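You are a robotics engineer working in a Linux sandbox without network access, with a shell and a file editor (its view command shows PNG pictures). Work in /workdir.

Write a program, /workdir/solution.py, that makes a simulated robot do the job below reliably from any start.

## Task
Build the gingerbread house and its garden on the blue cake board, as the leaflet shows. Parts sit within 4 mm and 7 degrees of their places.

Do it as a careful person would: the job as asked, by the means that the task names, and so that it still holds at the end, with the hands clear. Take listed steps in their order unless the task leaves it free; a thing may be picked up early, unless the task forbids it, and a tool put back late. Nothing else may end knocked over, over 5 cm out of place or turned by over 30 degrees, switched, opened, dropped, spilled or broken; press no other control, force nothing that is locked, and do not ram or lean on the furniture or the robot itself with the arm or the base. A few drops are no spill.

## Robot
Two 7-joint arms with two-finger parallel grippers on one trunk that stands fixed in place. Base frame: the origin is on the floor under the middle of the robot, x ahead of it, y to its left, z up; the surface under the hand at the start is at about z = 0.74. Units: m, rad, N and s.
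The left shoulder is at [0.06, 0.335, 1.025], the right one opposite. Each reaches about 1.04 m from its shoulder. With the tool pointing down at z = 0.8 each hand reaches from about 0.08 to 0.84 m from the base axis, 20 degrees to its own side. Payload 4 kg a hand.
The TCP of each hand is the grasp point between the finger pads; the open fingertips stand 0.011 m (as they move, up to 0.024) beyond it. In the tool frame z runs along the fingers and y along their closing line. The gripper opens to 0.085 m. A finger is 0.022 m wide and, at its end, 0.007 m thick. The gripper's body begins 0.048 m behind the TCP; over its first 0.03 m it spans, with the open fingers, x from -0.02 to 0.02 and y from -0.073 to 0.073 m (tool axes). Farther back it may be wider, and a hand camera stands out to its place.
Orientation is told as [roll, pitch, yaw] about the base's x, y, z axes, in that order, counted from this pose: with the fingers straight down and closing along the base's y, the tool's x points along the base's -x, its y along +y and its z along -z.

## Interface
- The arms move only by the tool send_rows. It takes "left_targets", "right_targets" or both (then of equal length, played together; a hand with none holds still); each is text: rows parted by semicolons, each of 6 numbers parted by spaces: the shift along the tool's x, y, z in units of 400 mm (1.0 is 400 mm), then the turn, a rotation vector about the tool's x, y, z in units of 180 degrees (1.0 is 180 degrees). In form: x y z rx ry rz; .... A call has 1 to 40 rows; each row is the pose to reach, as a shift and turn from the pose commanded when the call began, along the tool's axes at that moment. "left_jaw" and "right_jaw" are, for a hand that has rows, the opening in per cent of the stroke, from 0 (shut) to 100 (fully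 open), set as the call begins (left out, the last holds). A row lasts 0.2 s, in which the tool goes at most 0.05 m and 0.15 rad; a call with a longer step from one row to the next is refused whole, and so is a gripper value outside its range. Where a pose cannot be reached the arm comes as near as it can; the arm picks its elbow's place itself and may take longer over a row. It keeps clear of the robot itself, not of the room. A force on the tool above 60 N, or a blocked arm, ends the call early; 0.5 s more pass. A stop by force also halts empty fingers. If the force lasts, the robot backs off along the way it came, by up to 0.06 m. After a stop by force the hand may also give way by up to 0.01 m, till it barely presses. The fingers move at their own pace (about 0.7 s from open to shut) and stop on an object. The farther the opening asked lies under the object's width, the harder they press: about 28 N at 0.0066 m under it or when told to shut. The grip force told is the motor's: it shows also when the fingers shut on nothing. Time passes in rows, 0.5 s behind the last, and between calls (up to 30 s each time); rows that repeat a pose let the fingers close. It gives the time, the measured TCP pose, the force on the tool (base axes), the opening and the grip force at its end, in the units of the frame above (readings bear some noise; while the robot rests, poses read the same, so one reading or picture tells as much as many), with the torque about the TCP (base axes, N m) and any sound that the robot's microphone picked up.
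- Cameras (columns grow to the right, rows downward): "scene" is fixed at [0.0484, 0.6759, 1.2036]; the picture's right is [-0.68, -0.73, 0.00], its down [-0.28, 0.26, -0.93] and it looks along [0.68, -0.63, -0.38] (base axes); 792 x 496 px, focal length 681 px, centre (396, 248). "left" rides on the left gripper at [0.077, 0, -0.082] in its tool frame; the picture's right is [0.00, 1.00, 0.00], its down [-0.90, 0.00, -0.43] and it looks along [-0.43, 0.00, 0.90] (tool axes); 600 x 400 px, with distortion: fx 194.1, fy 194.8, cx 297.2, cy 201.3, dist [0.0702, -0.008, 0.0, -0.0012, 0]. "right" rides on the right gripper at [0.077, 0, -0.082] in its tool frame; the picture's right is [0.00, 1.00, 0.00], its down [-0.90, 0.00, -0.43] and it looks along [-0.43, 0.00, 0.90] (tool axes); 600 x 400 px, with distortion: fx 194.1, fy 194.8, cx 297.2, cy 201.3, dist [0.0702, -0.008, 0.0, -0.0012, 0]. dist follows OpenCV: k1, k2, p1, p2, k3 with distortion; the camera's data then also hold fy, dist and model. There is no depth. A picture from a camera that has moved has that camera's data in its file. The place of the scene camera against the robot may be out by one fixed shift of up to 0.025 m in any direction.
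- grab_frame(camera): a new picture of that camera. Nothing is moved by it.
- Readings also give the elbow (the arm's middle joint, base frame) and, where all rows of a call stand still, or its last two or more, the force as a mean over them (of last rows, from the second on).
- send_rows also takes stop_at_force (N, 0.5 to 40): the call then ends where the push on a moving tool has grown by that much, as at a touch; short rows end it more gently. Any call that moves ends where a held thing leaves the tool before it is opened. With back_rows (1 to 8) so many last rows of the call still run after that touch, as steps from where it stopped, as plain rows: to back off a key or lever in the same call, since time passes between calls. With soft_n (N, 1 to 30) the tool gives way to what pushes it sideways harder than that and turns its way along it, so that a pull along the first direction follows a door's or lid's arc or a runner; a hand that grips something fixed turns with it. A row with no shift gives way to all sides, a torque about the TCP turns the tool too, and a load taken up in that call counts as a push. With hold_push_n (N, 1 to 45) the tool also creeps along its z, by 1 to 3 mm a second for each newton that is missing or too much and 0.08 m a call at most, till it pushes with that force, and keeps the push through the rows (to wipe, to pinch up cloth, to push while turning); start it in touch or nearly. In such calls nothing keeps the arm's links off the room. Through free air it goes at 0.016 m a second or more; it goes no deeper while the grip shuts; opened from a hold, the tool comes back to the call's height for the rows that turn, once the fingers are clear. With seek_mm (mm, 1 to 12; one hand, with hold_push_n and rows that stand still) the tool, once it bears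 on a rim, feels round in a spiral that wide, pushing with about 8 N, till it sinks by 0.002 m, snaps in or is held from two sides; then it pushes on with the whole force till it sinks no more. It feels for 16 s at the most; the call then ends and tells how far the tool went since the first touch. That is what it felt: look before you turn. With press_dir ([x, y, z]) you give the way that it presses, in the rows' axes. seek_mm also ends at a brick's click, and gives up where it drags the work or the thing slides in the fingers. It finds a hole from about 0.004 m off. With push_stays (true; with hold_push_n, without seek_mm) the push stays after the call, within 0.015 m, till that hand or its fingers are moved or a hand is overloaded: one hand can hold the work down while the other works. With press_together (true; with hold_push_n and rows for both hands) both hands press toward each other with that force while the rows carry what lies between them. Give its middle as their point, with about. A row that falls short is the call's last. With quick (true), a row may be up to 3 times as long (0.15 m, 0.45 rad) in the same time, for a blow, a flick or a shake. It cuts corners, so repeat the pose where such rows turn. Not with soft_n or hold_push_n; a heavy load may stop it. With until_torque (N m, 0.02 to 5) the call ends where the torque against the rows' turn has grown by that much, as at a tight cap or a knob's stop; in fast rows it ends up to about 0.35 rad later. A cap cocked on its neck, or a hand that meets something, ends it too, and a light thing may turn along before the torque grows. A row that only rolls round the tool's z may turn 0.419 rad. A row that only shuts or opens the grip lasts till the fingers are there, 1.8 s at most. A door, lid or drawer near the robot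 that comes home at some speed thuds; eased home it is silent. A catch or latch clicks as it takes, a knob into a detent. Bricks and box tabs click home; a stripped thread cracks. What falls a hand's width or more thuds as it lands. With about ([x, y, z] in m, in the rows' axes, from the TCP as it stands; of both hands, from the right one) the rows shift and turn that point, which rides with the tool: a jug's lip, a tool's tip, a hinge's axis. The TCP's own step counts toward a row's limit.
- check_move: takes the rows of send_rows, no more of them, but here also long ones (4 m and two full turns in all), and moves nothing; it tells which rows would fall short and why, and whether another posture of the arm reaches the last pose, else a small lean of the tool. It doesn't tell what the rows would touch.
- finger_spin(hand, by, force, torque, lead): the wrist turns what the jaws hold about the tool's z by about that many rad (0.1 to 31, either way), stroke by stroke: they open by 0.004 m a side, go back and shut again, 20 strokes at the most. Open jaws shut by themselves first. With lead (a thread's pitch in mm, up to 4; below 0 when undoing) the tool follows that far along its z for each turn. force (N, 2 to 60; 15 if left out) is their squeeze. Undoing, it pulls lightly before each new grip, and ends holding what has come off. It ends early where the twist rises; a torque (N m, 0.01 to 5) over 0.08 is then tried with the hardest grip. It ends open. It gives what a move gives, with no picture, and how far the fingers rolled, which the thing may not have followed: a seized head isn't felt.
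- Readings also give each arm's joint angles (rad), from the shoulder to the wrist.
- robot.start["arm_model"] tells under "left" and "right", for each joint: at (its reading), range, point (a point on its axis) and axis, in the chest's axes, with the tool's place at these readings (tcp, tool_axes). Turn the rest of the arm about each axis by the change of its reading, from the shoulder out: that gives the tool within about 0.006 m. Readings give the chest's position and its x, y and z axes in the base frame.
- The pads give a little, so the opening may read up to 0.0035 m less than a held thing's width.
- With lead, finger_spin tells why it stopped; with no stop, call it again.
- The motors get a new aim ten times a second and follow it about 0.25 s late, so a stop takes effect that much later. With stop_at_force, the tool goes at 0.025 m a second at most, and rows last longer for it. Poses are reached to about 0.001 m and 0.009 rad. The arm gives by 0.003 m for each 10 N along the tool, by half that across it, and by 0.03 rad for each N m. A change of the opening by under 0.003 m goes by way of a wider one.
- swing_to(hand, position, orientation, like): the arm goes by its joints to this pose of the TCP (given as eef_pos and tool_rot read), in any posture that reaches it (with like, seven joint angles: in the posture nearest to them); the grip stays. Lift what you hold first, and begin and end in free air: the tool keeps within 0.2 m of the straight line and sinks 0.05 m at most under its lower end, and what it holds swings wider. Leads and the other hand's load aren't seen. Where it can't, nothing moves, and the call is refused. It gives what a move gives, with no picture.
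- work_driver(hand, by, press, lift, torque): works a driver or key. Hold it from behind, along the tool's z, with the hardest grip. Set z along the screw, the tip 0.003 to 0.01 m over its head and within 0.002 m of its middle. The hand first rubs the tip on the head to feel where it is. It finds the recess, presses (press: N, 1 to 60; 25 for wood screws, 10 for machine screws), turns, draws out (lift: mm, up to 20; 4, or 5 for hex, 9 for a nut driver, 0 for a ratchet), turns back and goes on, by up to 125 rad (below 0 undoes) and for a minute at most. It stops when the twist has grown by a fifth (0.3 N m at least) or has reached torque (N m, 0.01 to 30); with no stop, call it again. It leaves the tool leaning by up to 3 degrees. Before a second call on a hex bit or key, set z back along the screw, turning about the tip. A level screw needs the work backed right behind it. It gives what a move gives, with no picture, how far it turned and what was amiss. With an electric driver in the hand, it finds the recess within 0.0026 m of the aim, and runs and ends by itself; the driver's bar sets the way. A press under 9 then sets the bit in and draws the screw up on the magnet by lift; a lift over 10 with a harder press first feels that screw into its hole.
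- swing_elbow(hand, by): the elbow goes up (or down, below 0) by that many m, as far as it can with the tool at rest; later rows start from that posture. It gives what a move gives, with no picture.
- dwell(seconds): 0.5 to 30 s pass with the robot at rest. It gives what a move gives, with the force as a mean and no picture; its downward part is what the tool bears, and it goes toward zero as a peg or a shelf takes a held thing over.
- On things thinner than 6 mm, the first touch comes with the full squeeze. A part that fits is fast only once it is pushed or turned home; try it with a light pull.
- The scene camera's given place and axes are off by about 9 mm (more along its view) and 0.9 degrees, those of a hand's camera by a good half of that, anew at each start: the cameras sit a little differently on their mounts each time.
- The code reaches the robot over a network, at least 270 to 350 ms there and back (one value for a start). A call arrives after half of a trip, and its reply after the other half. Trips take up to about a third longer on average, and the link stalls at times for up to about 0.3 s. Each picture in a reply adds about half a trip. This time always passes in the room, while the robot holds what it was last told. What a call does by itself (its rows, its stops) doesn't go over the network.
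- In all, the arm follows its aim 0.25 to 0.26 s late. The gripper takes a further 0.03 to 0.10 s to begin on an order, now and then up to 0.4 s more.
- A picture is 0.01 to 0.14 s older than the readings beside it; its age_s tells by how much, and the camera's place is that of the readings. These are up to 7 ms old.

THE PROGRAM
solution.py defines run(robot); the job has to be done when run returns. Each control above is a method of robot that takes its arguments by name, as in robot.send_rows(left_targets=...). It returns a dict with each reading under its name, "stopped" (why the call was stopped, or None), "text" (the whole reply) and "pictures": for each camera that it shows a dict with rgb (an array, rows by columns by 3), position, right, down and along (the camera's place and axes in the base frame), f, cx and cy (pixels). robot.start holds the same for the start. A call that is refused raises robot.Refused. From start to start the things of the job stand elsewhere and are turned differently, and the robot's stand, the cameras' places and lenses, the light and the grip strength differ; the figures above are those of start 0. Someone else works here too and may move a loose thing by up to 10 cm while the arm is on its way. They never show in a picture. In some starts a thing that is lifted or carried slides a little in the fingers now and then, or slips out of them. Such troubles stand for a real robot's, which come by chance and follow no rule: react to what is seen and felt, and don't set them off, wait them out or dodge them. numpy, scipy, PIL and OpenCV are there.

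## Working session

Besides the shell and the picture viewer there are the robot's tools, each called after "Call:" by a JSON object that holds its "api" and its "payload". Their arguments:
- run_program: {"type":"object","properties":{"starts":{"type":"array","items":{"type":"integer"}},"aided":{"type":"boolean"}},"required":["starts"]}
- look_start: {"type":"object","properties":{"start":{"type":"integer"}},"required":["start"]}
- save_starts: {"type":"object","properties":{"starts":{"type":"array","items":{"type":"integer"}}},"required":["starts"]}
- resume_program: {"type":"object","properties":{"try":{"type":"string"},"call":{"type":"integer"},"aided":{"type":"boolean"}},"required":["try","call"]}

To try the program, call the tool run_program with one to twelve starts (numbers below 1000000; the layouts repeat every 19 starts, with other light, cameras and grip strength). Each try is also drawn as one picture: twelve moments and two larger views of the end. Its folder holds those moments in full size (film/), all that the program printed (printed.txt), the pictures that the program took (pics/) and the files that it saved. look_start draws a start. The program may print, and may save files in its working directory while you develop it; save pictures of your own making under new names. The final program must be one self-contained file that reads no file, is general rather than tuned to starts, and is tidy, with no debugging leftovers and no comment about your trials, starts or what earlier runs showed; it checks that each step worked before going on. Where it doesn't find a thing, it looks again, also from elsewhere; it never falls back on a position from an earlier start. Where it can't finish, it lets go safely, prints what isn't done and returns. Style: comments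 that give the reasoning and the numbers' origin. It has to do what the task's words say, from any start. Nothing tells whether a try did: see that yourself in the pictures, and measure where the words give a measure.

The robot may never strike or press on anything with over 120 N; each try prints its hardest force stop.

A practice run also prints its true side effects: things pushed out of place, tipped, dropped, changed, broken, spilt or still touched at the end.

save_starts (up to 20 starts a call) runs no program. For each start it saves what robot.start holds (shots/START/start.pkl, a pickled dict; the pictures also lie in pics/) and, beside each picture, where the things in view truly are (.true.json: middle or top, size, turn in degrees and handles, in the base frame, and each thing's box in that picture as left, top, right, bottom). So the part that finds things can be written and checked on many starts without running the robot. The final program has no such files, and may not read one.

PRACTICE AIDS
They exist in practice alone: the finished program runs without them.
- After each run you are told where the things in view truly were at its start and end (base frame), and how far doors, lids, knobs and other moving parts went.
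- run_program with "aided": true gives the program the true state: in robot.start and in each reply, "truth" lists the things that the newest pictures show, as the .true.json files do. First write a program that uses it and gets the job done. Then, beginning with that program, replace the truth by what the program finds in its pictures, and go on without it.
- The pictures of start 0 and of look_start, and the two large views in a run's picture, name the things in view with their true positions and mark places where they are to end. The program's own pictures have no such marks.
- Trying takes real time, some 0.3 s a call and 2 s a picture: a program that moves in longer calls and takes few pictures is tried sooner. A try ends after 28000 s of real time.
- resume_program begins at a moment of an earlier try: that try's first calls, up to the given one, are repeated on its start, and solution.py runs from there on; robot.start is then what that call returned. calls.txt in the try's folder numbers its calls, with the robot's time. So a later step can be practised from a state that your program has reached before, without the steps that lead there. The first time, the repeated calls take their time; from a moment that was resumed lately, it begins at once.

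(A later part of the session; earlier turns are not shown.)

```bash
cd /workdir; cat src/50_arm*
```

```text
# ---------------------------------------------------------------------------------------- arms

UPPER, FORE, WRIST = 420.8, 314.3, 309.5    # shoulder to elbow to wrist to TCP, from the arm model
REACH = 724                                 # farthest wrist, 11 mm short of the straight arm
AHEAD = 85                                  # the elbow stays so far ahead of the shoulder, which else might turn over
MARGINS = np.array([12, 24, 30])            # wanted on the way: to things, to the other hand, between the links
SCATTER = .55                               # each move ends so far from the commanded place, at random
DOWN = np.diag([-1., 1., -1.])              # the tool's axes at roll, pitch and yaw 0


def gap(shape, poses, things, table=-np.inf, every=1):
    """For each pose, the shape's least distance from the table and the things (pairs of shape and pose)."""
    skin = shape.skin[::every].astype(np.float32)
    points = np.ascontiguousarray(carried(poses.astype(np.float32), skin).reshape(-1, 3).T)
    least = np.minimum(30, points[2] - table)
    corners = carried(np.reshape([at for _, at in things], (-1, 4, 4)),
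                      np.reshape([other.corners for other, _ in things], (-1, 8, 3))).astype(np.float32)
    far = np.array([other.far for other, _ in things], np.float32)[:, None]
    lows, highs = corners.min(1) - far, corners.max(1) + far
    for k in np.flatnonzero(((lows < points.max(1, initial=-1e4)) & (highs > points.min(1, initial=1e4))).all(1)):
        near = np.flatnonzero(((points > lows[k, :, None]) & (points < highs[k, :, None])).all(0))
        if len(near):
            other, at = things[k]
            least[near] = np.minimum(least[near], other.distance((points[:, near].T - at[:3, 3]) @ at[:3, :3]))
    return least.reshape(len(poses), len(skin)).min(1).astype(float)


def sweep(a, b, step, swing, rounds=0):
    """Poses in a straight line from a (left out) to b: the tool leans the shortest way and rolls about its z."""
    across = np.cross(a[:3, 2], b[:3, 2])
    lean = unit(across) * np.arctan2(norm(across), a[:3, 2] @ b[:3, 2])
    rest = inv(turn(lean) @ a) @ b
    roll = np.arctan2(rest[1, 0], rest[0, 0]) + 2 * np.pi * rounds
    way = b[:3, 3] - a[:3, 3]
    count = int(max(norm(way) / step, (norm(lean) + abs(roll)) / swing)) + 1
    shares = np.linspace(0, 1, count + 1)[1:, None]
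    return shift(a[:3, 3] + shares * way) @ turn(shares * lean) @ pose(a[:3, :3]) @ turn(shares * roll * Z)


class Arm:
    """One arm with its gripper and camera, and what it holds."""

    def __init__(self, robot, name):
        self.robot, self.name, self.side = robot, name, 1 if name == 'left' else -1
        self.shoulder = 1000 * np.array(robot.start['chest position']) + (60, 335 * self.side, 0)
        self.lens, self.whites = robot.start['pictures'][name], []
        self.mount = Body(None, MOUNT, spreads((6, 6, 9), .012))
        self.held, self.other, self.bias = None, None, NONE
        self.slack, self.unsure = NONE, SCATTER ** 2    # from the tool to the commanded place, and its variance
        self.read(robot.start)

    def read(self, reply):
        axes = Rotation.from_euler('xyz', reply[self.name + '_tool_rot']).as_matrix() @ DOWN
        self.tool = pose(axes, 1000 * np.array(reply[self.name + '_eef_pos']) + self.bias)
        self.width = 1000 * reply[self.name + '_width']
        self.joints = np.array(reply[self.name + '_joint angles'])
        self.elbow = 1000 * np.array(reply[self.name + '_elbow'])

    def picture(self):
        shot = self.robot.grab_frame(camera=self.name)['pictures'][self.name]
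        tool = pose(np.c_[shot['right'], shot['down'], shot['along']], 1000 * np.array(shot['position'])) @ inv(MOUNT)
        # The camera's pose is told more finely than the tool's, whose reading is up to 1 mm beside it.
        self.bias, self.tool = self.bias + tool[:3, 3] - self.tool[:3, 3], tool
        self.whites.append(white_of(shot['rgb']))
        return self.view(tool, shot['rgb'])

    def view(self, tool, rgb=None):
        arms = self, self.other
        return View(self, dict(zip(arms, (tool, self.other.tool))), {arm: arm.width for arm in arms}, rgb)

    # What the arm can reach. All plans are made for the posture with the elbow at its highest.

    def bones(self, tools):
        """Elbow and wrist for tool poses."""
        wrist = tools[..., :3, 3] - WRIST * tools[..., :3, 2]
        line, length = unit(wrist - self.shoulder), norm(wrist - self.shoulder, axis=-1, keepdims=True)
        ahead = np.minimum((UPPER ** 2 - FORE ** 2 + length ** 2) / (2 * length), UPPER)
        return self.shoulder + ahead * line + np.sqrt(UPPER ** 2 - ahead ** 2) * unit(Z - line[..., 2:] * line), wrist

    def posture(self, tools):
        """For tool poses: the wrist's distance from the shoulder and the angles of the last three joints.

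        The distance counts as infinite near the trunk, and where the upper arm stands too nearly upright.
        """
        elbow, wrist = self.bones(tools)
        x, y, z = np.moveaxis(tools[..., :3, :3], -1, 0)
        fore, left = unit(wrist - elbow), unit(np.cross(Z, wrist - self.shoulder))
        hinge = np.cross(z, fore)
        sound = (wrist[..., 0] > 170) & (dot(elbow - self.shoulder, np.cross(left, Z)) > AHEAD)
        return (np.where(sound, norm(wrist - self.shoulder, axis=-1), np.inf),
                self.side * np.arctan2(dot(z, left), dot(z, np.cross(left, fore))),
                np.arccos(np.clip(dot(z, fore), -1, 1)), self.side * np.arctan2(dot(hinge, x), dot(hinge, y)))

    def strain(self, tools):
        """How awkward tool poses are: about 1 near a joint's end or at a lean of 45 degrees, infinite out of reach."""
        length, twirl, bend, roll = self.posture(tools)
        lean = np.arccos(np.clip(-tools[..., 2, 2], -1, 1))
        able = (length > 280) & (length < REACH) & (abs(twirl) < 2.4) & (bend > .22) & (bend < 1.92) & (abs(roll) < 2.85)
        return np.where(able & (lean < 1.5), (lean / .8) ** 2 + .7 * ramp(length, 690, REACH) + ramp(length, 360, 280)
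                        + ramp(bend, .45, .22) + .5 * ramp(abs(roll), 2.5, 2.85), np.inf)

    def spine(self, tools, elbow=None):
        """Middles of balls, 50 mm in radius, that cover the forearm and the wrist; the last two lie in the hand."""
        highest, wrist = (point[..., None, :] for point in self.bones(tools))
        elbow = highest if elbow is None else elbow
        return np.concatenate([elbow + np.linspace(0, .8, 5)[:, None] * (wrist - elbow),
                               carried(tools, np.outer((-WRIST, -250, -190, -120, -50), Z))], -2)

    def spans(self, tools, others=None):
        """From each ball of the other arm, as it stands or at other tool poses, to each of this one; not from hand to hand."""
        other = self.other
        spines = other.spine(other.tool[None], other.elbow) if others is None else other.spine(others)
        spans = self.spine(tools)[:, :, None, None] - spines
        spans[:, -2:, :, -2:] = np.inf
        return spans.reshape(len(tools), spines.size * 10 // 3, 3)

    def crossed(self, tools, others=None):
        """At which tool poses, seen from above, the other arm lies over this one or bars the way to its own side."""
        spans = self.spans(tools, others)
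        return (np.hypot(spans[..., 0], np.maximum(self.side * spans[..., 1], 0)) < 100).any(1)

    def room(self, tools, things, table, every=1, others=None):
        """For each tool pose, the three distances that MARGINS names; the other tool may be at other poses than now."""
        other = self.other
        apart = norm(self.spans(tools, others), axis=-1).min(1) - 100
        loads = [other.load(at) for at in ([other.tool] if others is None else others)]
        things, hands = things + [pair for load in loads for pair in load[1:]], [load[0] for load in loads]
        return np.c_[np.min([gap(*pair, things, table, every) for pair in self.load(tools)], 0),
                     np.min([gap(*pair, hands, every=every) for pair in self.load(tools)], 0), apart]

    def load(self, tools):
        """The hand and what it holds, as pairs of shape and pose."""
        return [(gripper(self.width), tools)] + ([(self.held.shape, tools @ self.held.pose)] if self.held else [])

    def route(self, goal, things, table):
        """A free way to the goal as lists of row poses, one for each leg; None if none is found."""
        start = self.tool
        ends = np.array([start, goal])
        rooms = self.room(ends, things, table)
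        if rooms[1].min() < 0:
            return None

        def free(leg, every):
            """Next to a tight start or goal the margins are as small as they are there."""
            away = norm(leg[:, None, :3, 3] - ends[:, :3, 3], axis=-1)
            margins = np.minimum(MARGINS, (rooms - 2 + .15 * np.maximum(away - 20, 0)[..., None]).min(1))
            return np.all(self.room(leg, things, table, every) >= margins)

        def raised(at, level):
            return self.within(shift((level - at[2, 3]) * Z) @ at)

        def corners():
            top = max(start[2, 3], goal[2, 3])
            if not self.held:
                yield start, goal
            for level in top + np.array([0, 40, 90, 160]):
                yield start, raised(start, level), raised(goal, level), goal
            for _ in range(20):
                level = top + RANDOM.uniform(0, 120)
                # From under the other arm the way out is backward and to the arm's own side.
                a, b = (shift(RANDOM.uniform((0, 0, 0), (150, 200, 60)) @ (-at[:3, 2], self.side * Y, Z)) @ at for at in ends)
                yield start, self.within(a), self.within(b), goal
                place = (start + goal)[:3, 3] / 2 + RANDOM.uniform((-150, -150, 0), (100, 150, 150))
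                via = raised(frame(-Z + RANDOM.normal(0, .3, 3), RANDOM.normal(size=3), place), max(level, place[2]))
                yield start, raised(start, level), via, raised(goal, level), goal

        # A nearly straight wrist may turn over, so a way with more bend in it is looked for first.
        for least, stops in ((least, stops) for least in (min(.4, *self.posture(ends)[2] - .05), .17) for stops in corners()):
            legs, roll = [], self.joints[6]
            for a, b in zip(stops, stops[1:]):
                # The last joint cannot go all the way round, so of the two ways to roll only one is open.
                for rounds in (0, 1, -1):
                    leg = self.within(sweep(a, b, 17, .065, rounds))
                    length, twirl, bend, rolls = self.posture(leg)
                    rolls = np.unwrap(np.r_[roll, rolls])[1:]
                    if abs(rolls[-1]) < np.pi:
                        break
                roll = rolls[-1]
                sound = (length > 265) & (length < np.inf) & (abs(twirl) < 2.7) & (bend > least) & (bend < 1.97)
                if not np.all(sound | (norm(leg[:, :3, 3] - start[:3, 3], axis=1) < 30) & (self.strain(start) == np.inf)):
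                    break
                legs.append(leg)
            else:
                # What is carried may slide down in the fingers, so it passes over things with 15 mm to spare.
                tried = legs + [shift(-15 * Z) @ leg[2:-2] for leg in legs[1:-1] if self.held and len(leg) > 4]
                if all(free(leg, every) for every in (7, 1) for leg in tried):
                    return [leg[(len(leg) - 1) % 2::2] for leg in legs]
        return None

    def within(self, tools):
        """The poses, drawn toward the shoulder where they are out of reach, and away where the elbow falls back."""
        for _ in range(3):
            elbow, wrist = (point - self.shoulder for point in self.bones(tools))
            outward = unit(wrist * (1, 1, 0))
            tools = shift(outward * np.maximum(AHEAD + 4 - dot(elbow, outward), 0)[..., None]
                          - unit(wrist) * np.maximum(norm(wrist, axis=-1, keepdims=True) - REACH - 3, 0)) @ tools
        return tools

    # Moving. Rows count from the commanded pose, which the robot does not tell.

    @property
    def aim(self):
        return shift(self.slack) @ self.tool

    def rows(self, poses):
        numbers = twist(inv(self.aim) @ np.array(poses)) / np.repeat((400, np.pi), 3)
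        return {self.name + '_targets': ';'.join(' '.join(f'{n:.6f}' for n in row) for row in numbers)}

    def send(self, poses, **options):
        """Moves through the poses; returns whether a force stopped it. A Kalman filter keeps track of the commanded place."""
        way = norm((poses[-1] - self.aim)[:3, 3])
        unsure = self.unsure + (way / 150) ** 2 + .01
        stopped = self.call('send_rows', **self.rows(poses), **options)
        miss = (poses[-1] - self.tool)[:3, 3]
        if not stopped and norm(miss) < 4:
            kept = SCATTER ** 2 / (SCATTER ** 2 + unsure) if way > .01 else 1
            self.slack, self.unsure = kept * miss, kept * unsure
        return stopped

    def call(self, control, **arguments):
        """Runs a control of the robot; returns whether a force stopped it."""
        try:
            reply = getattr(self.robot, control)(**arguments)
        except self.robot.Refused as refusal:
            raise Trouble(f'the {self.name} arm refused a move: {refusal}')
        self.read(reply)
        self.other.read(reply)
        self.slack, self.unsure = NONE, SCATTER ** 2
        for arm in (self, self.other):
            if arm.held and (arm.width < 3 or 'left the tool' in (reply['stopped'] or '')):
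                raise Trouble(f'the {arm.held.shape.name} has slipped in the {arm.name} hand', arm.held.middle())
        return reply['stopped'] is not None

    def lift_elbow(self):
        """Left to itself the elbow wanders aside as the tool rolls; a nearly straight wrist bears little of that."""
        highest, wrist = self.bones(self.tool)
        circle = norm(np.cross(highest - self.shoulder, unit(wrist - self.shoulder)))
        if norm(self.elbow - highest) > min(.35, self.posture(self.tool)[2] / 3) * circle + 10:
            self.call('swing_elbow', hand=self.name, by=np.clip((highest[2] - self.elbow[2]) / 1000, .005, .4))

    def travel(self, legs):
        """Follows a route, a few rows at a time; returns False where it finds that it cannot go on.

        The arm lags and cuts corners, so it lingers at each.
        """
        poses = [self.aim] + [at for leg in legs for at in (*leg, leg[-1])][:-1]
        poses = np.concatenate([sweep(a, b, 45, .145) for a, b in zip(poses, poses[1:])])
        loads = np.cumsum(np.where(self.posture(poses)[2] < .7, 1 / 5, 1 / 11))
        for part in np.split(poses, np.searchsorted(loads, np.linspace(0, loads[-1], int(loads[-1]) + 2)[1:-1])):
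            self.lift_elbow()
            if self.robot.check_move(**self.rows(part)).get(self.name + ' hand would fall short', '').startswith('row'):
                return False
            if self.send(part) or norm((self.tool - part[-1])[:3, 3]) > 10:
                raise Trouble(f'the {self.name} arm was held up on its way')
        self.lift_elbow()
        return True

    def wound(self):
        """Whether the shoulder or the wrist has turned over, so that the plans no longer hold."""
        return self.joints[1] < 0 or abs(self.joints[2]) > 1.5 or self.joints[5] < -.1

    def swing(self, home):
        """Rises to the height of a pose in free air and swings there by the joints, into the usual posture."""
        self.line(self.within(shift(max(home[2, 3] - self.tool[2, 3], 0) * Z) @ self.tool))
        angles = Rotation.from_matrix(home[:3, :3] @ DOWN).as_euler('xyz')
        self.call('swing_to', hand=self.name, position=(home[:3, 3] / 1000).tolist(), orientation=angles.tolist(),
                  like=[-.3, .35, 0, 1.5, 0, 1.3, float(self.posture(home)[3])])

    def line(self, goal, step=15, **options):
        """Goes straight to the goal, so many mm a row; returns whether a force stopped it."""
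        poses = sweep(self.aim, goal, step, .1)
        return any(self.send(part, **options) for part in np.array_split(poses, -(-len(poses) // 40)))

    def settle(self, goal):
        """Each further move tells more of the commanded place, and may end nearer the goal."""
        for _ in range(3):
            error = twist(inv(self.tool) @ goal)
            if norm(error[:3]) + 100 * norm(error[3:]) > 1 and self.line(goal, 8):
                raise Trouble(f'the {self.name} hand met something')

    def jaws(self, width):
        if not width or abs(width - self.width) > 1.5:
            self.send([self.aim], **{self.name + '_jaw': min(width / .85, 100)})
```

```bash
cd /workdir; cat src/60_grasps*
```

```text
# -------------------------------------------------------------------------------------- grasps

BACK = 45       # a hand comes to a grasp, and leaves it, from this far behind


def backed(tool, shares=1):
    return tool @ shift(-BACK * np.multiply.outer(shares, Z))


def opening(width):
    """How far the fingers open to take or leave a thing: 4.5 mm or more on each side, where they can."""
    return min(4 * np.ceil((width + 9) / 4), 85)


def pinch(shape, tips):
    """What shutting does with the fingertips' middle at these poses: the tool's poses, the widths and the costs."""
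    patches = shape.patches(2.5, icing=False)
    corners = shape.solids[0].corners(np.inf) if shape in (FORKED, POINTED) else np.zeros((0, 3))
    normals = np.vstack([patches['normal'], 0 * corners])
    x, y, z = np.moveaxis(carried(inv(tips).astype(np.float32), np.vstack([patches['at'], corners]).astype(np.float32)), -1, 0)
    under = (abs(x) < 9.5) & (z > -36) & (z < -.5)      # the pads, 22 by 37.5 mm, less a margin
    around = (abs(x) < 12.5) & (z < 1.2)
    ends, wider, middles, radii, square = [], [], [], [], []
    for side in (1, -1):
        end = np.where(under, side * y, -99).max(1)
        touch = under & (side * y > end[:, None] - .6)
        on_corner = touch[:, len(patches['at']):].sum(1) > 1        # the tip of a tree's tier lies flat on a pad
        touch = touch / np.maximum(touch.sum(1, keepdims=True), 1)
        middle = np.c_[dot(touch, x), dot(touch, z)]
        ends.append(end)
        wider.append(np.where(around, side * y, -99).max(1) - end)
        middles.append(middle)
        radii.append(np.sqrt(np.maximum(dot(touch, x * x + z * z) - dot(middle, middle), 0)))
        square.append(np.maximum(side * dot(unit(touch @ normals), tips[:, :3, 1]), .96 * on_corner))
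    width, middle = np.sum(ends, 0), np.mean(middles, 0)
    radius, square, wider = np.min(radii, 0), np.min(square, 0), np.sum(wider, 0)
    centre = carried(inv(tips), np.average(patches['at'], 0, patches['area'])[None])[:, 0, ::2]
    # The two contacts must face each other, within 26 degrees of square, and nothing may reach the links or the body.
    holds = ((width > 5) & (width < 80.5) & (square > .9) & (wider < 3)
             & (norm(middles[0] - middles[1], axis=1) < np.sum(radii, 0) + 1.5)
             & ~((abs(x) < 24) & (z < -35) | (z < -70)).any(1))
    cost = (5 / (radius + 2) + 20 * (1 - square) + wider / 2 + norm(middle - centre, axis=1) / 40 + width / 70
            + abs(middle[:, 0]) / 6 + 1.5 * ramp(middle[:, 1], -7, -2) + ramp(middle[:, 1], -16, -30))
    width = np.clip(width, 0, 85)
    tools = tips @ shift(np.c_[0 * width, (ends[0] - ends[1]) / 2, -fingertip(width)])
    return tools[holds], width[holds], cost[holds]


@lru_cache(None)
def grasps(shape):
    """All grasps of a shape: the tool's poses in its frame, the widths, and costs that are 0 for the surest.

    Each bit of the surface is tried under a pad, from all round and at several depths.
    """
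    patches = shape.patches(6.5, icing=False)
    at, normal = patches['at'], patches['normal']
    faces, others = normal[:, 1] > .999, abs(normal[:, 1]) < .999
    lines = [(at[faces], normal[faces], [12 * Z]), (at[others], normal[others], [2.7 * Z, 7 * Z, 13 * Z])]
    if shape in (DOOR, WINDOW):     # a gable that lies flat has no parallel edges near enough; foot and slope serve
        foot = others & (at[:, 2] < 1)
        lines += [(at[foot], carried(spin(angle, Y), normal[foot]), [2.7 * Z]) for angle in (-22.5, 22.5)]
    if shape in (FORKED, POINTED):
        lines.append((np.outer((25, 46, 67), Z), X[None], [2.7 * Z, 7 * Z, 13 * Z]))
    if shape is ROOF:               # the knob is short, so a leaning hand takes it with a corner of its pads
        lines.append((shape.solids[1].b, spin(np.arange(0, 180, 15), Y)[:, :3, 0],
                      [(x, 0, z) for x in (-5, 0, 5) for z in (3, 4.5, 6)]))
    tips = []
    for k, (places, normals, offsets) in enumerate(lines):
        # The tool's y lies along the normal; its turns about that begin square to a plate. Far places
        # leave little choice of lean, so on the faces the turns from above are twice as fine.
        closing = frame(normals, np.where(abs(normals[:, 1:2]) > .99, Z, Y), places) @ spin(90, X)
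        turned = (closing[:, None] @ spin(np.arange(0, 360, 15 if k else 7.5), Y)).reshape(-1, 4, 4)
        turned = turned if k else turned[(np.arange(len(turned)) % 2 == 0) | (turned[:, 2, 2] < -.7)]
        tips += [turned @ shift(offset) for offset in offsets]
    tips = np.concatenate(tips)
    tools, widths, costs = map(np.concatenate, zip(*[pinch(shape, part) for part in np.array_split(tips, len(tips) // 200)]))
    # The two sides of a grasp find it twice.
    closing = tools[:, :3, 1] * np.sign(tools[:, :3, 1] @ (1, .7, .3))[:, None]
    kept = np.unique(np.c_[tools[:, :3, 3], 20 * tools[:, :3, 2], 20 * closing].round(), axis=0, return_index=True)[1]
    return (np.concatenate([tools[kept], tools[kept] @ spin(180)]), np.tile(widths[kept], 2),
            np.tile(costs[kept] - costs.min(), 2))


def headroom(shape, at, things, table, margin):
    """How far the shape must rise from this pose to be so far from everything."""
    lifts = np.arange(2, 120, 2.)
    return lifts[np.argmax(np.r_[gap(shape, shift(np.outer(lifts, Z)) @ at, things, table)[:-1] >= margin, True])]


def tightness(least):
    """The cost of passing things at this distance."""
    return 4 * ramp(least, 5, 0) + ramp(least, 12, 4) if least > .1 else np.inf


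class Site:
    """Where a part lies or is to go, and what each grasp of it costs an arm there.

    The poses are those that the part may have in the hand there. Each may ask for a wider opening.
    """

    def __init__(self, arm, shape, poses, things, table, holds, wider=0):
        self.poses, self.things, self.table, self.widths = poses, things, table, holds[1]
        self.wider = np.broadcast_to(wider, len(poses))
        self.lift = headroom(shape, poses[0], things, table, 12) + 15
        self.tools = poses[:, None] @ holds[0]
        self.strain = self.wider[:, None] / 10 + np.max(
            [arm.strain(at) for at in (self.tools, backed(self.tools), shift(self.lift * Z) @ self.tools)], 0)
        # Most grasps that meet something do so with the palm; some 50 points of it sort these out at once.
        able = np.flatnonzero(np.isfinite(self.strain))
        for part in np.array_split(able, len(able) // 5000 + 1):
            rooms = gap(PALM, self.tools.reshape(-1, 4, 4)[part], things, table, len(PALM.skin) // 50)
            self.strain.flat[part[rooms < 0]] = np.inf
        self.least, self.best = self.strain.min(0), {}

    def cost(self, k):
        """The cost of grasp k, in the best of the poses; best[k] then tells which that is."""
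        if k not in self.best:
            best = np.inf, 0
            for twin in np.argsort(self.strain[:, k])[:10]:
                if self.strain[twin, k] < best[0]:
                    best = min(best, (self.strain[twin, k] + tightness(self.room(twin, k)), twin))
            self.best[k] = best
        return self.best[k][0]

    def room(self, twin, k):
        tool, wide = self.tools[twin, k], gripper(opening(self.widths[k] + self.wider[twin]))
        shares = np.array([0, .3, .6, 1])
        least = np.inf
        for hand, tools, every in ((wide, tool[None], 5), (wide, backed(tool, shares), 1),
                                   (gripper(self.widths[k]), shift(np.outer(shares, self.lift * Z)) @ tool, 1)):
            if least > 0:
                least = min(least, gap(hand, tools, self.things, self.table, every).min())
        return least


class Meeting:
    """What each grasp of a part costs while the other hand has it by a given grasp."""

    def __init__(self, shape, grip, width):
        self.grip, self.width = grip, width
        self.grips, self.widths, _ = grasps(shape)
        # Below 55 degrees the wrists meet; beyond 140 the hands would have to lie level.
        angle = np.degrees(np.arccos(np.clip(self.grips[:, :3, 2] @ grip[:3, 2], -1, 1)))
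        apart = norm(self.grips[:, :3, 3] + 10 * self.grips[:, :3, 2] - grip[:3, 3] - 10 * grip[:3, 2], axis=1)
        self.least = np.where((angle > 55) & (angle < 145), 2 * ramp(angle, 90, 145) + ramp(apart, 50, 10), np.inf)

    def cost(self, k):
        return self.least[k] + tightness(self.room(self.grips[k], self.widths[k]) - 2)

    def room(self, grip, width):
        """The least distance between the hands, as the second comes and as the first leaves."""
        hands = (self.grip, self.width), (grip, width)
        least = np.inf
        for every, shares in ((5, [0]), (1, [0, .3, .6, 1])):
            for (moving, wide), (still, held) in (hands, hands[::-1]):
                if least > 2:
                    least = min(least, gap(gripper(opening(wide)), backed(moving, shares), [(gripper(held), still)], every=every).min())
        return least


def cheapest(own, sites, patience=700):
    """The cost and number of the grasp that costs least at all the sites together; the cost is infinite if none serves."""
    bounds = own + sum(site.least for site in sites)
    order = np.argsort(bounds)[:np.isfinite(bounds).sum()]
    best = np.inf, 0
    # After the most promising ones a thinned choice will do, since neighbours are much alike.
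    for k in np.r_[order[:300], order[300::len(order) // patience + 1]]:
        total, rest = own[k], bounds[k] - own[k]
        for site in sites:
            if total + rest < best[0]:
                total, rest = total + site.cost(k), rest - site.least[k]
            else:
                total = np.inf
        best = min(best, (total, k))
    return best
```

```bash
cd /workdir; cat src/70_scene*
```

```text
# --------------------------------------------------------------------------------------- scene

# Each hand's first look round, as the left one makes it: the TCP, the camera's bearing from it and the
# tool's lean away from the robot. All are above the leaflet's top and, together, show each spot twice.
SURVEY = [((450, 170, 1010), 270, 0), ((620, 330, 1020), 270, 0), ((470, 450, 1010), 280, 0), ((640, 420, 1020), 20, 0),
          ((490, 380, 1010), 90, 0), ((620, 170, 1030), 90, 25), ((500, -20, 1020), 90, 10)]
TABLE_ZONE = (280, -750), (1020, 750)
KIT = [WALL, DOOR, WINDOW, ROOF, FORKED, POINTED, FENCE, GATE, LOLLIPOP, WALL, ROOF, FORKED, POINTED, FENCE, LOLLIPOP, CHIMNEY]


class Scene:
    """What stands on the table, and the ways to find it out."""

    def __init__(self, robot):
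        self.arms = left, right = Arm(robot, 'left'), Arm(robot, 'right')
        left.other, right.other = right, left
        self.table, self.bodies, self.board, self.known = 740, [], None, False

    def things(self, *but):
        return [(body.shape, body.pose) for body in self.bodies if body.arm is None and body not in but]

    def parts(self):
        """The parts that no hand holds."""
        return [body for body in self.bodies if body.shape in PARTS and body.arm is None]

    def missing(self):
        shapes = [body.shape for body in self.bodies]
        return [shape for k, shape in enumerate(KIT) if KIT[:k].count(shape) >= shapes.count(shape)]

    def nearer_arm(self, point):
        """The arm that is to look at a point: one with a free hand, and of two the nearer."""
        return min(self.arms, key=lambda arm: (arm.held is not None, norm(arm.shoulder - point)))

    def reach(self, arm, goal):
        """Takes the tool to a pose by a free way; returns False if there is none."""
        for _ in range(3):
            legs = arm.route(goal, self.things(), self.table)
            if legs is None or arm.travel(legs):
                return legs is not None
            self.unwind()
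        return False

    def go(self, arm, goal):
        """Takes the tool to a pose; the other arm makes room if it must and holds nothing."""
        if not (self.reach(arm, goal) or self.park(arm.other) and self.reach(arm, goal)):
            raise Trouble(f'the {arm.name} arm has no free way')

    def home(self, arm):
        """A place on the arm's own side, high above everything."""
        return frame(-Z, X, (400, 600 * arm.side, 980))

    def park(self, arm):
        """Takes an empty hand home, after the other if that is in its way; returns whether it moved."""
        def homeward(arm):
            home = self.home(arm)
            legs = not arm.held and norm((arm.tool - home)[:3, 3]) > 20 and arm.route(home, self.things(), self.table)
            return legs and arm.travel(legs)

        went = homeward(arm)
        return bool(homeward(arm.other) and homeward(arm) if went is None else went)

    def make_room(self, arm, busy):
        """Sends the other hand away if it is in the way of the arm at these poses."""
        if not len(self.clear(arm.other, arm.other.tool[None], self.table, busy)):
            self.park(arm.other)

    def unwind(self):
        """Gets both arms back into the posture that all plans are made for."""
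        for arm in self.arms:
            if arm.wound():
                with suppress(Trouble):
                    self.park(arm.other)
                    self.park(arm)
                arm.swing(self.home(arm))

    def survey(self):
        views = []
        for arm in self.arms:
            if not arm.held:
                self.park(arm.other)
                for place, bearing, lean in SURVEY:
                    tool = shift(np.multiply(place, (1, arm.side, 1))) @ spin(-lean, Y) @ spin(bearing * arm.side) @ frame(-Z, X)
                    if self.reach(arm, tool):
                        arm.jaws(85)
                        views.append(arm.picture())
        return views

    def viewpoints(self, arm, target, near, far, floor, busy=None):
        """Tool poses that are free and have the target in the part of the picture that the fingers leave open.

        They keep clear of the other arm at the busy poses, if given. Those that are easy to get to come first.
        """
        count = 3000
        turns = frame(RANDOM.normal(0, .55, (count, 3)) * (1, 1, 0) - Z, RANDOM.normal(size=(count, 3)))
        rays = unit(RANDOM.uniform((-.8, -.55, 1), (.8, 0, 1), (count, 3))) * RANDOM.uniform(near, far, (count, 1))
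        tools = shift(target - carried(turns @ arm.mount.pose, rays[:, None])[:, 0]) @ turns
        _, _, bend, roll = arm.posture(tools)
        effort = arm.strain(tools) / 2 + abs(roll - arm.joints[6]) / 3 + ramp(bend, .8, .5) + RANDOM.uniform(0, 2, count)
        effort[(tools[:, 2, 3] < floor + 25) | (bend < .45) | arm.crossed(tools, busy)] = np.inf
        return self.clear(arm, tools[np.argsort(effort)[:min(300, np.isfinite(effort).sum())]], floor, busy)

    def clear(self, arm, tools, floor, busy=None):
        """Those of the tool poses that have more than the margins, and from which neither arm traps the other."""
        tools = tools[~arm.crossed(tools, busy)]
        for every in (11, 2):
            tools = tools[np.all(arm.room(tools, self.things(), floor, every, busy) > MARGINS + (2, 4, 15), axis=1)]
        return tools

    def visit(self, arm, tools):
        """Takes a picture from the first of these poses that the arm gets to."""
        for tool in tools[:8]:
            if np.array_equal(tool, arm.tool) or self.reach(arm, tool):
                return arm.picture()
        raise Trouble(f'the {arm.name} hand finds no place to look from')

    def look_round(self, arm, target, near, views):
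        """Looks at a point from as different a side and with as different a turn of the hand as can be.

        The hand stays higher than a gable, since it is not known where things are.
        """
        self.park(arm.other)
        tools = self.viewpoints(arm, target, near, 1.45 * near, self.table + 110)
        if len(tools) < 5:
            tools = np.concatenate([tools, self.viewpoints(arm, target, 1.4 * near, 2.5 * near, self.table + 110)])
        new = [np.min([norm(eye[:3, 3] - view.camera[:3, 3]) / near + norm(eye[:3, :3] - view.camera[:3, :3]) / 2
                       for view in views if view.arm is arm] or [0]) for eye in tools @ arm.mount.pose]
        return self.visit(arm, tools[np.argsort(np.negative(new), kind='stable')])

    def look_at(self, arm, body, busy=None, stay=False):
        """Looks at a body from where a picture adds most to what is known of it; that may be where the hand is."""
        if busy is None:
            self.park(arm.other)
        near = 90 + .6 * body.shape.radius
        tools = self.viewpoints(arm, body.middle(), near, near + 90, self.table + 20, busy)[:25]
        if len(tools) < 10:
            tools = np.concatenate([tools, self.viewpoints(arm, body.middle(), near + 60, near + 250, self.table + 20, busy)[:15]])
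        if stay:
            tools = np.concatenate([self.clear(arm, arm.tool[None], self.table, busy), tools])
        blurs = [foreseen(arm.view(tool), body, self.bodies) for tool in tools]
        return self.visit(arm, tools[np.argsort(blurs * np.linspace(1, 1.3, len(tools)))])

    def inspect(self, arm, body, sharp, views=(), busy=None):
        """Looks at a part till its pose is known to so many mm, three times at most; returns the views."""
        views, known = list(views), (body.pose, body.doubt)
        for count in range(3):
            views.append(self.look_at(arm, body, busy, stay=not any(view.arm is arm for view in views)))
            hint, (body.pose, body.doubt) = body.pose if count else None, known
            seen = measure(body, views, self.bodies, hint)
            if seen and blur_of(body.shape, body.doubt) < sharp * (1 + .4 * count):
                break
            if not seen:
                self.audit(views[-1:])
        if not seen:
            raise Trouble(f'the {body.shape.name} is not seen where it should be', body.middle())
        return views

    def audit(self, views):
        """Makes sure that no part has left its place; 150 square pixels are about a tenth of a fence seen from near."""
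        for body in self.parts():
            colours, area = credit(body, views, self.bodies)
            if colours < -.55 and area > 150:
                raise Trouble(f'the {body.shape.name} is no longer where it was', body.middle())

    def over(self, base, at, point, rim=0):
        """Whether a point is over the board or a rack at this pose."""
        return np.all(abs(carried(inv(at), point[None])[0] - base.shape.middle)[:2] < np.ptp(base.shape.box, axis=0)[:2] / 2 + rim)

    def carry(self, base, before):
        """Takes along what stood on the board or a rack when that has moved."""
        for body in self.parts():
            if self.over(base, before, body.middle()):
                body.pose = base.pose @ inv(before) @ body.pose

    def follow(self, base, views):
        """Fits the board or a rack anew, since a touch may shift it; returns False if it is not there."""
        before = base.pose
        base.loosen((3, 3, .4), (.001, .001, .02))
        shown, share = fit(views, [base], self.bodies)[0]
        if share < .45 or shown < 30:
            base.pose = before
        self.carry(base, before)
        return share >= .45 or shown < 30

    def calibrate(self, views):
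        """Fits the board and both cameras' mounts together; the board may lie either way round."""
        mounts = [arm.mount for arm in self.arms]
        results = []
        for at in self.board.pose @ spin([0, 180]):
            for shape, reaches in ((BARE_BOARD, (24, 16, 12, 8, 5, 3)), (BOARD, (4, 3, 2, 2))):
                board = Body(shape, at, spreads((20, 20, 3), (.003, .003, .1)))
                for mount in mounts:
                    mount.pose, mount.doubt = MOUNT if shape is BARE_BOARD else mount.pose, spreads((6, 6, 9), .012)
                _, share = fit(views, [board], [], reaches, mounts)[0]
                at = board.pose
            results.append((share, at, [mount.pose for mount in mounts]))
        share, self.board.pose, poses = max(results, key=lambda result: result[0])
        for mount, at in zip(mounts, poses):
            mount.pose = at
        for view in views:
            view.wobble.pose = np.eye(4)
        return share > .65

    def explore(self):
        """Finds the board, the cameras' true places, the leaflet, the racks and all parts."""
        self.bodies = []
        views = self.survey()
        self.board = search_base(BARE_BOARD, views, [], self.table)
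        if not self.board:
            raise Trouble('the cake board is not to be seen')
        self.board.shape, centre = BOARD, self.board.pose[:3, 3]
        # Till it is found, the leaflet is taken to stand right behind the board.
        self.bodies = [leaflet(shift((carried(self.board.pose, BOARD.keys)[:, 0].max(), centre[1], self.table)), 400)]
        close = []
        for arm in self.arms[::-1]:
            for _ in range(4):
                close.append(self.look_round(arm, centre, 190, close))
        if not self.calibrate(close + nearest_views(views, centre, 4)):
            raise Trouble('the cake board does not look as it should')
        self.table = self.board.pose[2, 3] - 12.5
        views += close
        card = find_leaflet(nearest_views(views, centre + (220, 0, 100), 12), self.table)
        for arm in self.arms * 3:
            if not card:
                views.append(self.look_round(arm, centre + (220, 0, 100), 300, views))
                card = find_leaflet(nearest_views(views, centre + (220, 0, 100), 20), self.table)
        self.bodies = [self.board, card or self.bodies[0]]
        for rack, packed in PACKED.items():
            found = search_base(rack, views, self.bodies, self.table)
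            if found:
                self.bodies += [found] + [Body(shape, found.pose @ at) for shape, at in packed]
        self.update(views)
        self.known = True

    def recount(self, point):
        """Brings all poses up to date and finds what is missing, looking ever farther from the point."""
        spots = [point] + [body.middle() for body in self.bodies if body.shape in BASES]
        views = []
        for spot in [point, None, *spots]:
            if spot is None:
                views += self.survey()
            else:
                arm = self.nearer_arm(spot + RANDOM.normal(0, 100, 3) * bool(views))
                for _ in range(3):
                    views.append(self.look_round(arm, spot * (1, 1, 0) + (self.table + 20) * Z, 210, views))
            views = views[-24:]
            self.update(views, point if spot is None else spot)
            if not self.missing():
                return
        raise Trouble(f'the {self.missing()[0].name} is not to be seen', point)

    def update(self, views, point=None):
        """Fits all that the pictures show, and searches them for the parts that they do not bear out."""
        for base in [body for body in self.bodies if body.shape in BASES]:
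            near = nearest_views(views, base.middle(), 5)
            if len(near) > 1 and not self.follow(base, near):
                before, found = base.pose, search_base(base.shape, views, [], self.table)
                if found and norm((found.pose - before)[:3, 3]) < 150:
                    base.pose = found.pose
                    self.carry(base, before)
        unsure = []
        for body in self.parts():
            near = nearest_views(views, body.middle(), 4)
            if credit(body, near, self.bodies)[1] > 150:
                body.loosen(*((2, .03) if body.seat is None else (1.2, .02)))
                if not measure(body, near, self.bodies):
                    unsure += [body] if credit(body, near, self.bodies)[0] > 0 else []
                    self.bodies.remove(body)
        # Near the point a part may lie on top of others; elsewhere it lies on the table or a rack.
        for low, high, height in ([] if point is None else [(point[:2] - 200, point[:2] + 200, 110)]) + [(*TABLE_ZONE, 50)]:
            for shape in self.missing():
                body = search(shape, views, self.bodies, (*low, self.table + 4), (*high, self.table + height), self.table)
                self.bodies += [body] if body else []
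        for body in unsure:     # too unclear to fit, but its colours are there, and it is nowhere else
            self.bodies += [body] if body.shape in self.missing() else []
```

```bash
cd /workdir; sed -n 1,230p src/80_job*
```

```text
# ----------------------------------------------------------------------------------------- job

# The leaflet's steps, with each part's place on the board; within a step the order is free. The places
# follow from the beads and the parts' sizes: a roof panel lies on the gables' slopes, against their hooks.
STEPS = [[(WALL, shift((36 * side, 25, 0)) @ spin(90)) for side in (-1, 1)],
         [(DOOR, shift((0, -17, 0))), (WINDOW, shift((0, 67, 0)))],
         [(ROOF, shift((30.3 * side, 25, 72.7)) @ spin(45 * side, Y) @ spin(90, X)) for side in (-1, 1)],
         [(CHIMNEY, shift((0, 25, 92.9)))],
         [(FORKED, shift((108 * side, 30, 0))) for side in (-1, 1)],
         [(POINTED, shift((108 * side, 30, 0)) @ spin(90)) for side in (-1, 1)],
         [(LOLLIPOP, shift((80 * side, -35, 0))) for side in (-1, 1)],
         [(GATE, shift((0, -80, 0)))] + [(FENCE, shift((90 * side, -80, 0))) for side in (-1, 1)]]
HANDOVER = 3    # the cost of a handover, in the units of the grasps' costs
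AIMLESS = 30    # and that of taking a part with no plan for the rest


class Job(Scene):
    """Takes the parts to their places."""

    def __init__(self, robot):
        super().__init__(robot)
        self.fewest, self.failures = np.inf, 0      # the fewest open places so far, and the troubles since
        self.attempts, self.drawn = 0, False        # to put a part down since it was gripped; whether the board was seen to

    def misfit(self, body, place):
        """How far a part is from a place on the board; 1 is the task's limit of 4 mm or 7 degrees.

        A lollipop either stands upright in its ring or leans on it by a little over 7 degrees. Its
        ball, which is then 6 mm aside, tells which far better than its thin stick does.
        """
        errors = inv(self.board.pose @ place @ body.shape.alike) @ body.place()
        points = np.array([NONE, body.shape.middle])
        if body.shape is LOLLIPOP:
            foot, ball = norm(carried(errors[0], LOLLIPOP.keys) - LOLLIPOP.keys, axis=1)
            return max(foot / 10, ball / 3.5)
        angles = np.degrees(norm(twist(errors)[:, 3:], axis=1))
        return np.maximum(norm(carried(errors, points) - points, axis=-1).max(1) / 4, angles / 7).min()

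    def open_places(self):
        """For each step its places that have no part yet, the farthest first. A part once accepted has all the limit."""
        for body in self.parts():
            body.seat = next((place for step in STEPS for shape, place in step if shape is body.shape
                              and self.misfit(body, place) < (1.1 if body.seat is place else .9)), None)
        return [sorted([(shape, place) for shape, place in step if not any(body.seat is place for body in self.parts())],
                       key=lambda pair: -(self.board.pose @ pair[1])[0, 3]) for step in STEPS]

    def recount(self, point):
        """Also looks closely at each part that is near its place but seems not to sit; far pictures may mislead."""
        super().recount(point)
        for (shape, place), body in itertools.product(sum(self.open_places(), []), self.parts()):
            if body.shape is shape and body.seat is None and self.misfit(body, place) < 2.5:
                body.loosen(2.5, .05)
                self.inspect(self.nearer_arm(body.middle()), body, .7)
                body.seat = place if self.misfit(body, place) < 1 else None

    def holder(self):
        return next((arm for arm in self.arms if arm.held), None)

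    # Planning.

    def sites(self, shape, poses, but, wider=0):
        return {arm: Site(arm, shape, poses, self.things(but), self.table, grasps(shape)[:2], wider) for arm in self.arms}

    def sources(self, body):
        """Where each arm can take a part. A standing plate may be leaned a little by the fingers, for more reach."""
        standing = body.shape not in (ROOF, CHIMNEY, LOLLIPOP) and body.pose[2, 2] > .99 and body.seat is None
        leans = np.array([0, -3, 3, -6, 6] if standing else [0])
        return self.sites(body.shape, body.pose @ spin(leans, X), body, 2 * body.shape.box[1, 2] * np.radians(abs(leans)))

    def choose(self, shape, sources, targets):
        """The cost, number and arm of the best grasp: one that serves at the place too, else one that allows a handover."""
        grips, widths, own = grasps(shape)

        def varied(size):
            return own + size * (1 + unit(grips[:, :3, 2] + grips[:, :3, 3] / 60) @ unit(RANDOM.normal(size=3)))

        costs = varied(min(self.failures, 3) / 2)       # what has failed is tried otherwise
        plans = [(*cheapest(costs, [source, targets[arm]]), arm) for arm, source in sources.items()]
        for size, (arm, source) in itertools.product((0, 1.5, 3, 3, 5), sources.items()):
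            if min(plan[0] for plan in plans) > HANDOVER + 2 + size and np.isfinite(source.least).any():
                cost, last = cheapest(varied(size), [targets[arm.other]])
                if cost < np.inf:
                    cost, first = cheapest(costs, [source, Meeting(shape, grips[last], widths[last])], 400)
                    plans.append((cost + HANDOVER + own[last] + targets[arm.other].cost(last), first, arm))
        if min(plan[0] for plan in plans) == np.inf:
            plans = [(*cheapest(costs + AIMLESS, [source]), arm) for arm, source in sources.items()]
        return min(plans, key=lambda plan: plan[0])

    def landing(self, arm, goals):
        """What it costs to put the held part at one of the poses as it now lies in the hand, which is best, and its lift."""
        site = Site(arm, arm.held.shape, goals, self.things(), self.table, (inv(arm.held.pose)[None], [arm.width]))
        return site.cost(0), site.best[0][1], site.lift

    def spots(self, count):
        """Random points on the table; it surely lies between the corners of the board and the racks."""
        corners = np.vstack([carried(body.pose, body.shape.keys) for body in self.bodies if body.shape in BASES])
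        a, b = RANDOM.choice(corners, (2, count))
        return (a + (b - a) * RANDOM.uniform(.1, .9, (count, 1))) * (1, 1, 0) + self.table * Z

    def stations(self, giver, grip, width):
        """Yields poses of the giver's tool at which the other hand can take over: low, and not above the board."""
        count, body, taker = 20000, giver.held, giver.other
        second = body.pose @ grip
        places = self.spots(count) + np.outer(RANDOM.uniform(70, 260, count), Z)
        turns = frame(RANDOM.normal(0, .35, (count, 3)) - Z, RANDOM.normal(size=(count, 3)), places)
        tools = turns @ inv(frame(Z + second[:3, 2], second[:3, 2], carried(body.pose, body.shape.middle[None])[0]))
        cost = sum(np.maximum(arm.strain(at), arm.strain(backed(at, 1.5))) for arm, at in ((giver, tools), (taker, tools @ second)))
        cost += (places[:, 2] - self.table) / 150 + ramp(norm((places - self.board.pose[:3, 3])[:, :2], axis=1), 200, 100)
        for tool in tools[np.argsort(cost)[:min(600, np.isfinite(cost).sum())]]:
            seconds = backed(tool @ second, [0, 1])
            rooms = giver.room(backed(tool, [0, 1]), self.things(), self.table, 2, seconds).min(0)
            if min(rooms[0], gap(gripper(opening(width)), seconds, self.things(), self.table, 2).min()) > 14 and rooms[2] > 40:
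                yield from [] if giver.crossed(tool[None], seconds)[0] else [tool]

    # Handling.

    def expect_slide(self, arm):
        """The pads keep a part from moving across them, but it may have slid or turned between them."""
        pads = inv(arm.held.pose) @ shift((0, 0, fingertip(arm.width) - 8))
        arm.held.doubt = seen_from(pads, spreads((4, 1, 4), (.06, .12, .06)))

    def take(self, arm, body, grip, width, wider=0, lean=np.eye(4)):
        """Shuts the hand on a part, looking on the way whether it is still there."""
        before, views = body.place(), []
        arm.jaws(opening(width + wider))
        for share in (2.5, 1):
            tool = arm.within(backed(before @ lean @ grip, share))
            if share == 1 or arm.strain(tool) < np.inf and arm.room(tool[None], self.things(), self.table)[0, 0] > 12:
                self.go(arm, tool)
                views = [arm.picture()]
                self.audit(views)
        body.doubt = body.doubt + seen_from(shift(body.shape.middle), spreads(1, .01))
        seen = measure(body, views, self.bodies) or credit(body, views, self.bodies)[0] > .2
        if not seen or body.shape.apart(body.place(), before) > 4:
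            raise Trouble(f'the {body.shape.name} is not where the hand was to take it', body.middle())
        tool = body.place() @ lean @ grip
        arm.settle(backed(tool))
        try:
            if not arm.line(tool, 5, stop_at_force=7):
                arm.settle(tool)
            elif norm((arm.tool - tool)[:3, 3]) < 2.5:      # a fingertip is on the table
                arm.line(shift(1.5 * Z) @ arm.tool)
            else:
                raise Trouble(f'the hand met something on its way to the {body.shape.name}', body.middle())
            arm.jaws(0)
            if not -4 < arm.width - width < 2.5:
                raise Trouble(f'the fingers shut to {arm.width:.1f} mm on the {body.shape.name}, not {width:.1f}', body.middle())
        except Trouble:
            arm.jaws(opening(width + wider))
            arm.line(backed(tool), 8)
            raise
        off = (inv(arm.tool) @ tool)[:3, 3] * (1, 0, 1)     # the fingers centre the part between them
        arm.held, body.arm, body.pose, body.seat = body, arm, shift(off) @ inv(grip), None
        self.expect_slide(arm)
        self.attempts = 0

    def let_go(self, arm, at_first=0):
        """Opens the hand, at first by only so many mm, and draws it back."""
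        body, arm.held, width = arm.held, None, arm.width
        if body.arm is arm:
            body.arm, body.pose = None, body.place()
        arm.jaws(width + at_first)
        arm.jaws(opening(width + 1))
        if arm.line(backed(arm.tool), 6):
            raise Trouble(f'the {arm.name} hand met something as it left the {body.shape.name}', body.middle())

    def pick(self, bodies, goals):
        """Takes up the one of these like parts that is easiest to bring to one of the goals."""
        shape, plans = bodies[0].shape, []
        grips, widths, _ = grasps(shape)
        for body in bodies:
            if blur_of(shape, body.doubt) > 1.2:
                body.loosen(3, .06)
                self.inspect(self.nearer_arm(body.middle()), body, .8)
            sources = self.sources(body)
            cost, k, arm = self.choose(shape, sources, self.sites(shape, goals, body))
            plans.append((cost, k, arm, body, sources[arm]))
            if cost < 2:
                break
        cost, k, arm, body, site = min(plans, key=lambda plan: plan[0])
        if cost == np.inf:
            raise Trouble(f'no hand can take the {shape.name} where it lies', body.middle())
        twin = site.best[k][1]
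        self.make_room(arm, np.array([site.tools[twin, k], shift(site.lift * Z) @ site.tools[twin, k]]))
        self.take(arm, body, grips[k], widths[k], site.wider[twin], inv(body.pose) @ site.poses[twin])
        if arm.line(shift(site.lift * Z) @ arm.tool, 6):
            raise Trouble(f'the {shape.name} does not come free')

    def hand_over(self, giver, grip, width):
        body, taker = giver.held, giver.other
        self.park(taker)
        if not any(self.reach(giver, tool) for tool in itertools.islice(self.stations(giver, grip, width), 5)):
            raise Trouble(f'there is no room to hand the {body.shape.name} over')
        self.expect_slide(giver)
        self.inspect(taker, body, .7, [giver.picture()])
        tool = body.place() @ grip
        if Meeting(body.shape, inv(body.pose), giver.width).room(grip, width) > 1 and taker.strain(backed(tool, [0, 1])).max() < np.inf:
            self.take(taker, body, grip, width)
            self.let_go(giver)

    def put(self, arm, place, exact):
        """Holds the part over its place, measures it against the board, lowers it by touch and lets go if it sits."""
        body, eye = arm.held, arm.other

        def stops(goals):
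            cost, twin, lift = self.landing(arm, goals)
            if cost == np.inf:
                raise Trouble(f'the {body.shape.name} cannot be set down as it lies in the hand')
            tool = goals[twin] @ inv(body.pose)
            return np.array([shift(lift * Z) @ tool, tool, backed(tool)])

        busy = stops(self.board.pose @ place @ body.shape.alike)
        self.make_room(arm, busy)
        self.go(arm, busy[0])
        self.expect_slide(arm)
        if exact or self.failures < 4:
            views = self.inspect(eye, body, .65, [arm.picture()], busy)
            self.audit(views)
            if not self.follow(self.board, views):
                raise Trouble('the cake board is not where it was', self.board.middle())
            # Fitted together, part and board share what is left of the cameras' errors.
            self.expect_slide(arm)
            self.board.loosen((3, 3, .4), (.001, .001, .02))
            fit(views, [self.board, body], self.bodies, (2, 2, 2))
        goals = self.board.pose @ place @ body.shape.alike
        turns = norm(twist(inv(goals) @ body.place())[:, 3:], axis=1)
        if turns.min() > .3:
            raise Trouble(f'the {body.shape.name} has turned so far in the fingers that the hand must come anew')
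        busy = above, tool, _ = stops(goals[turns < turns.min() + .15])
```

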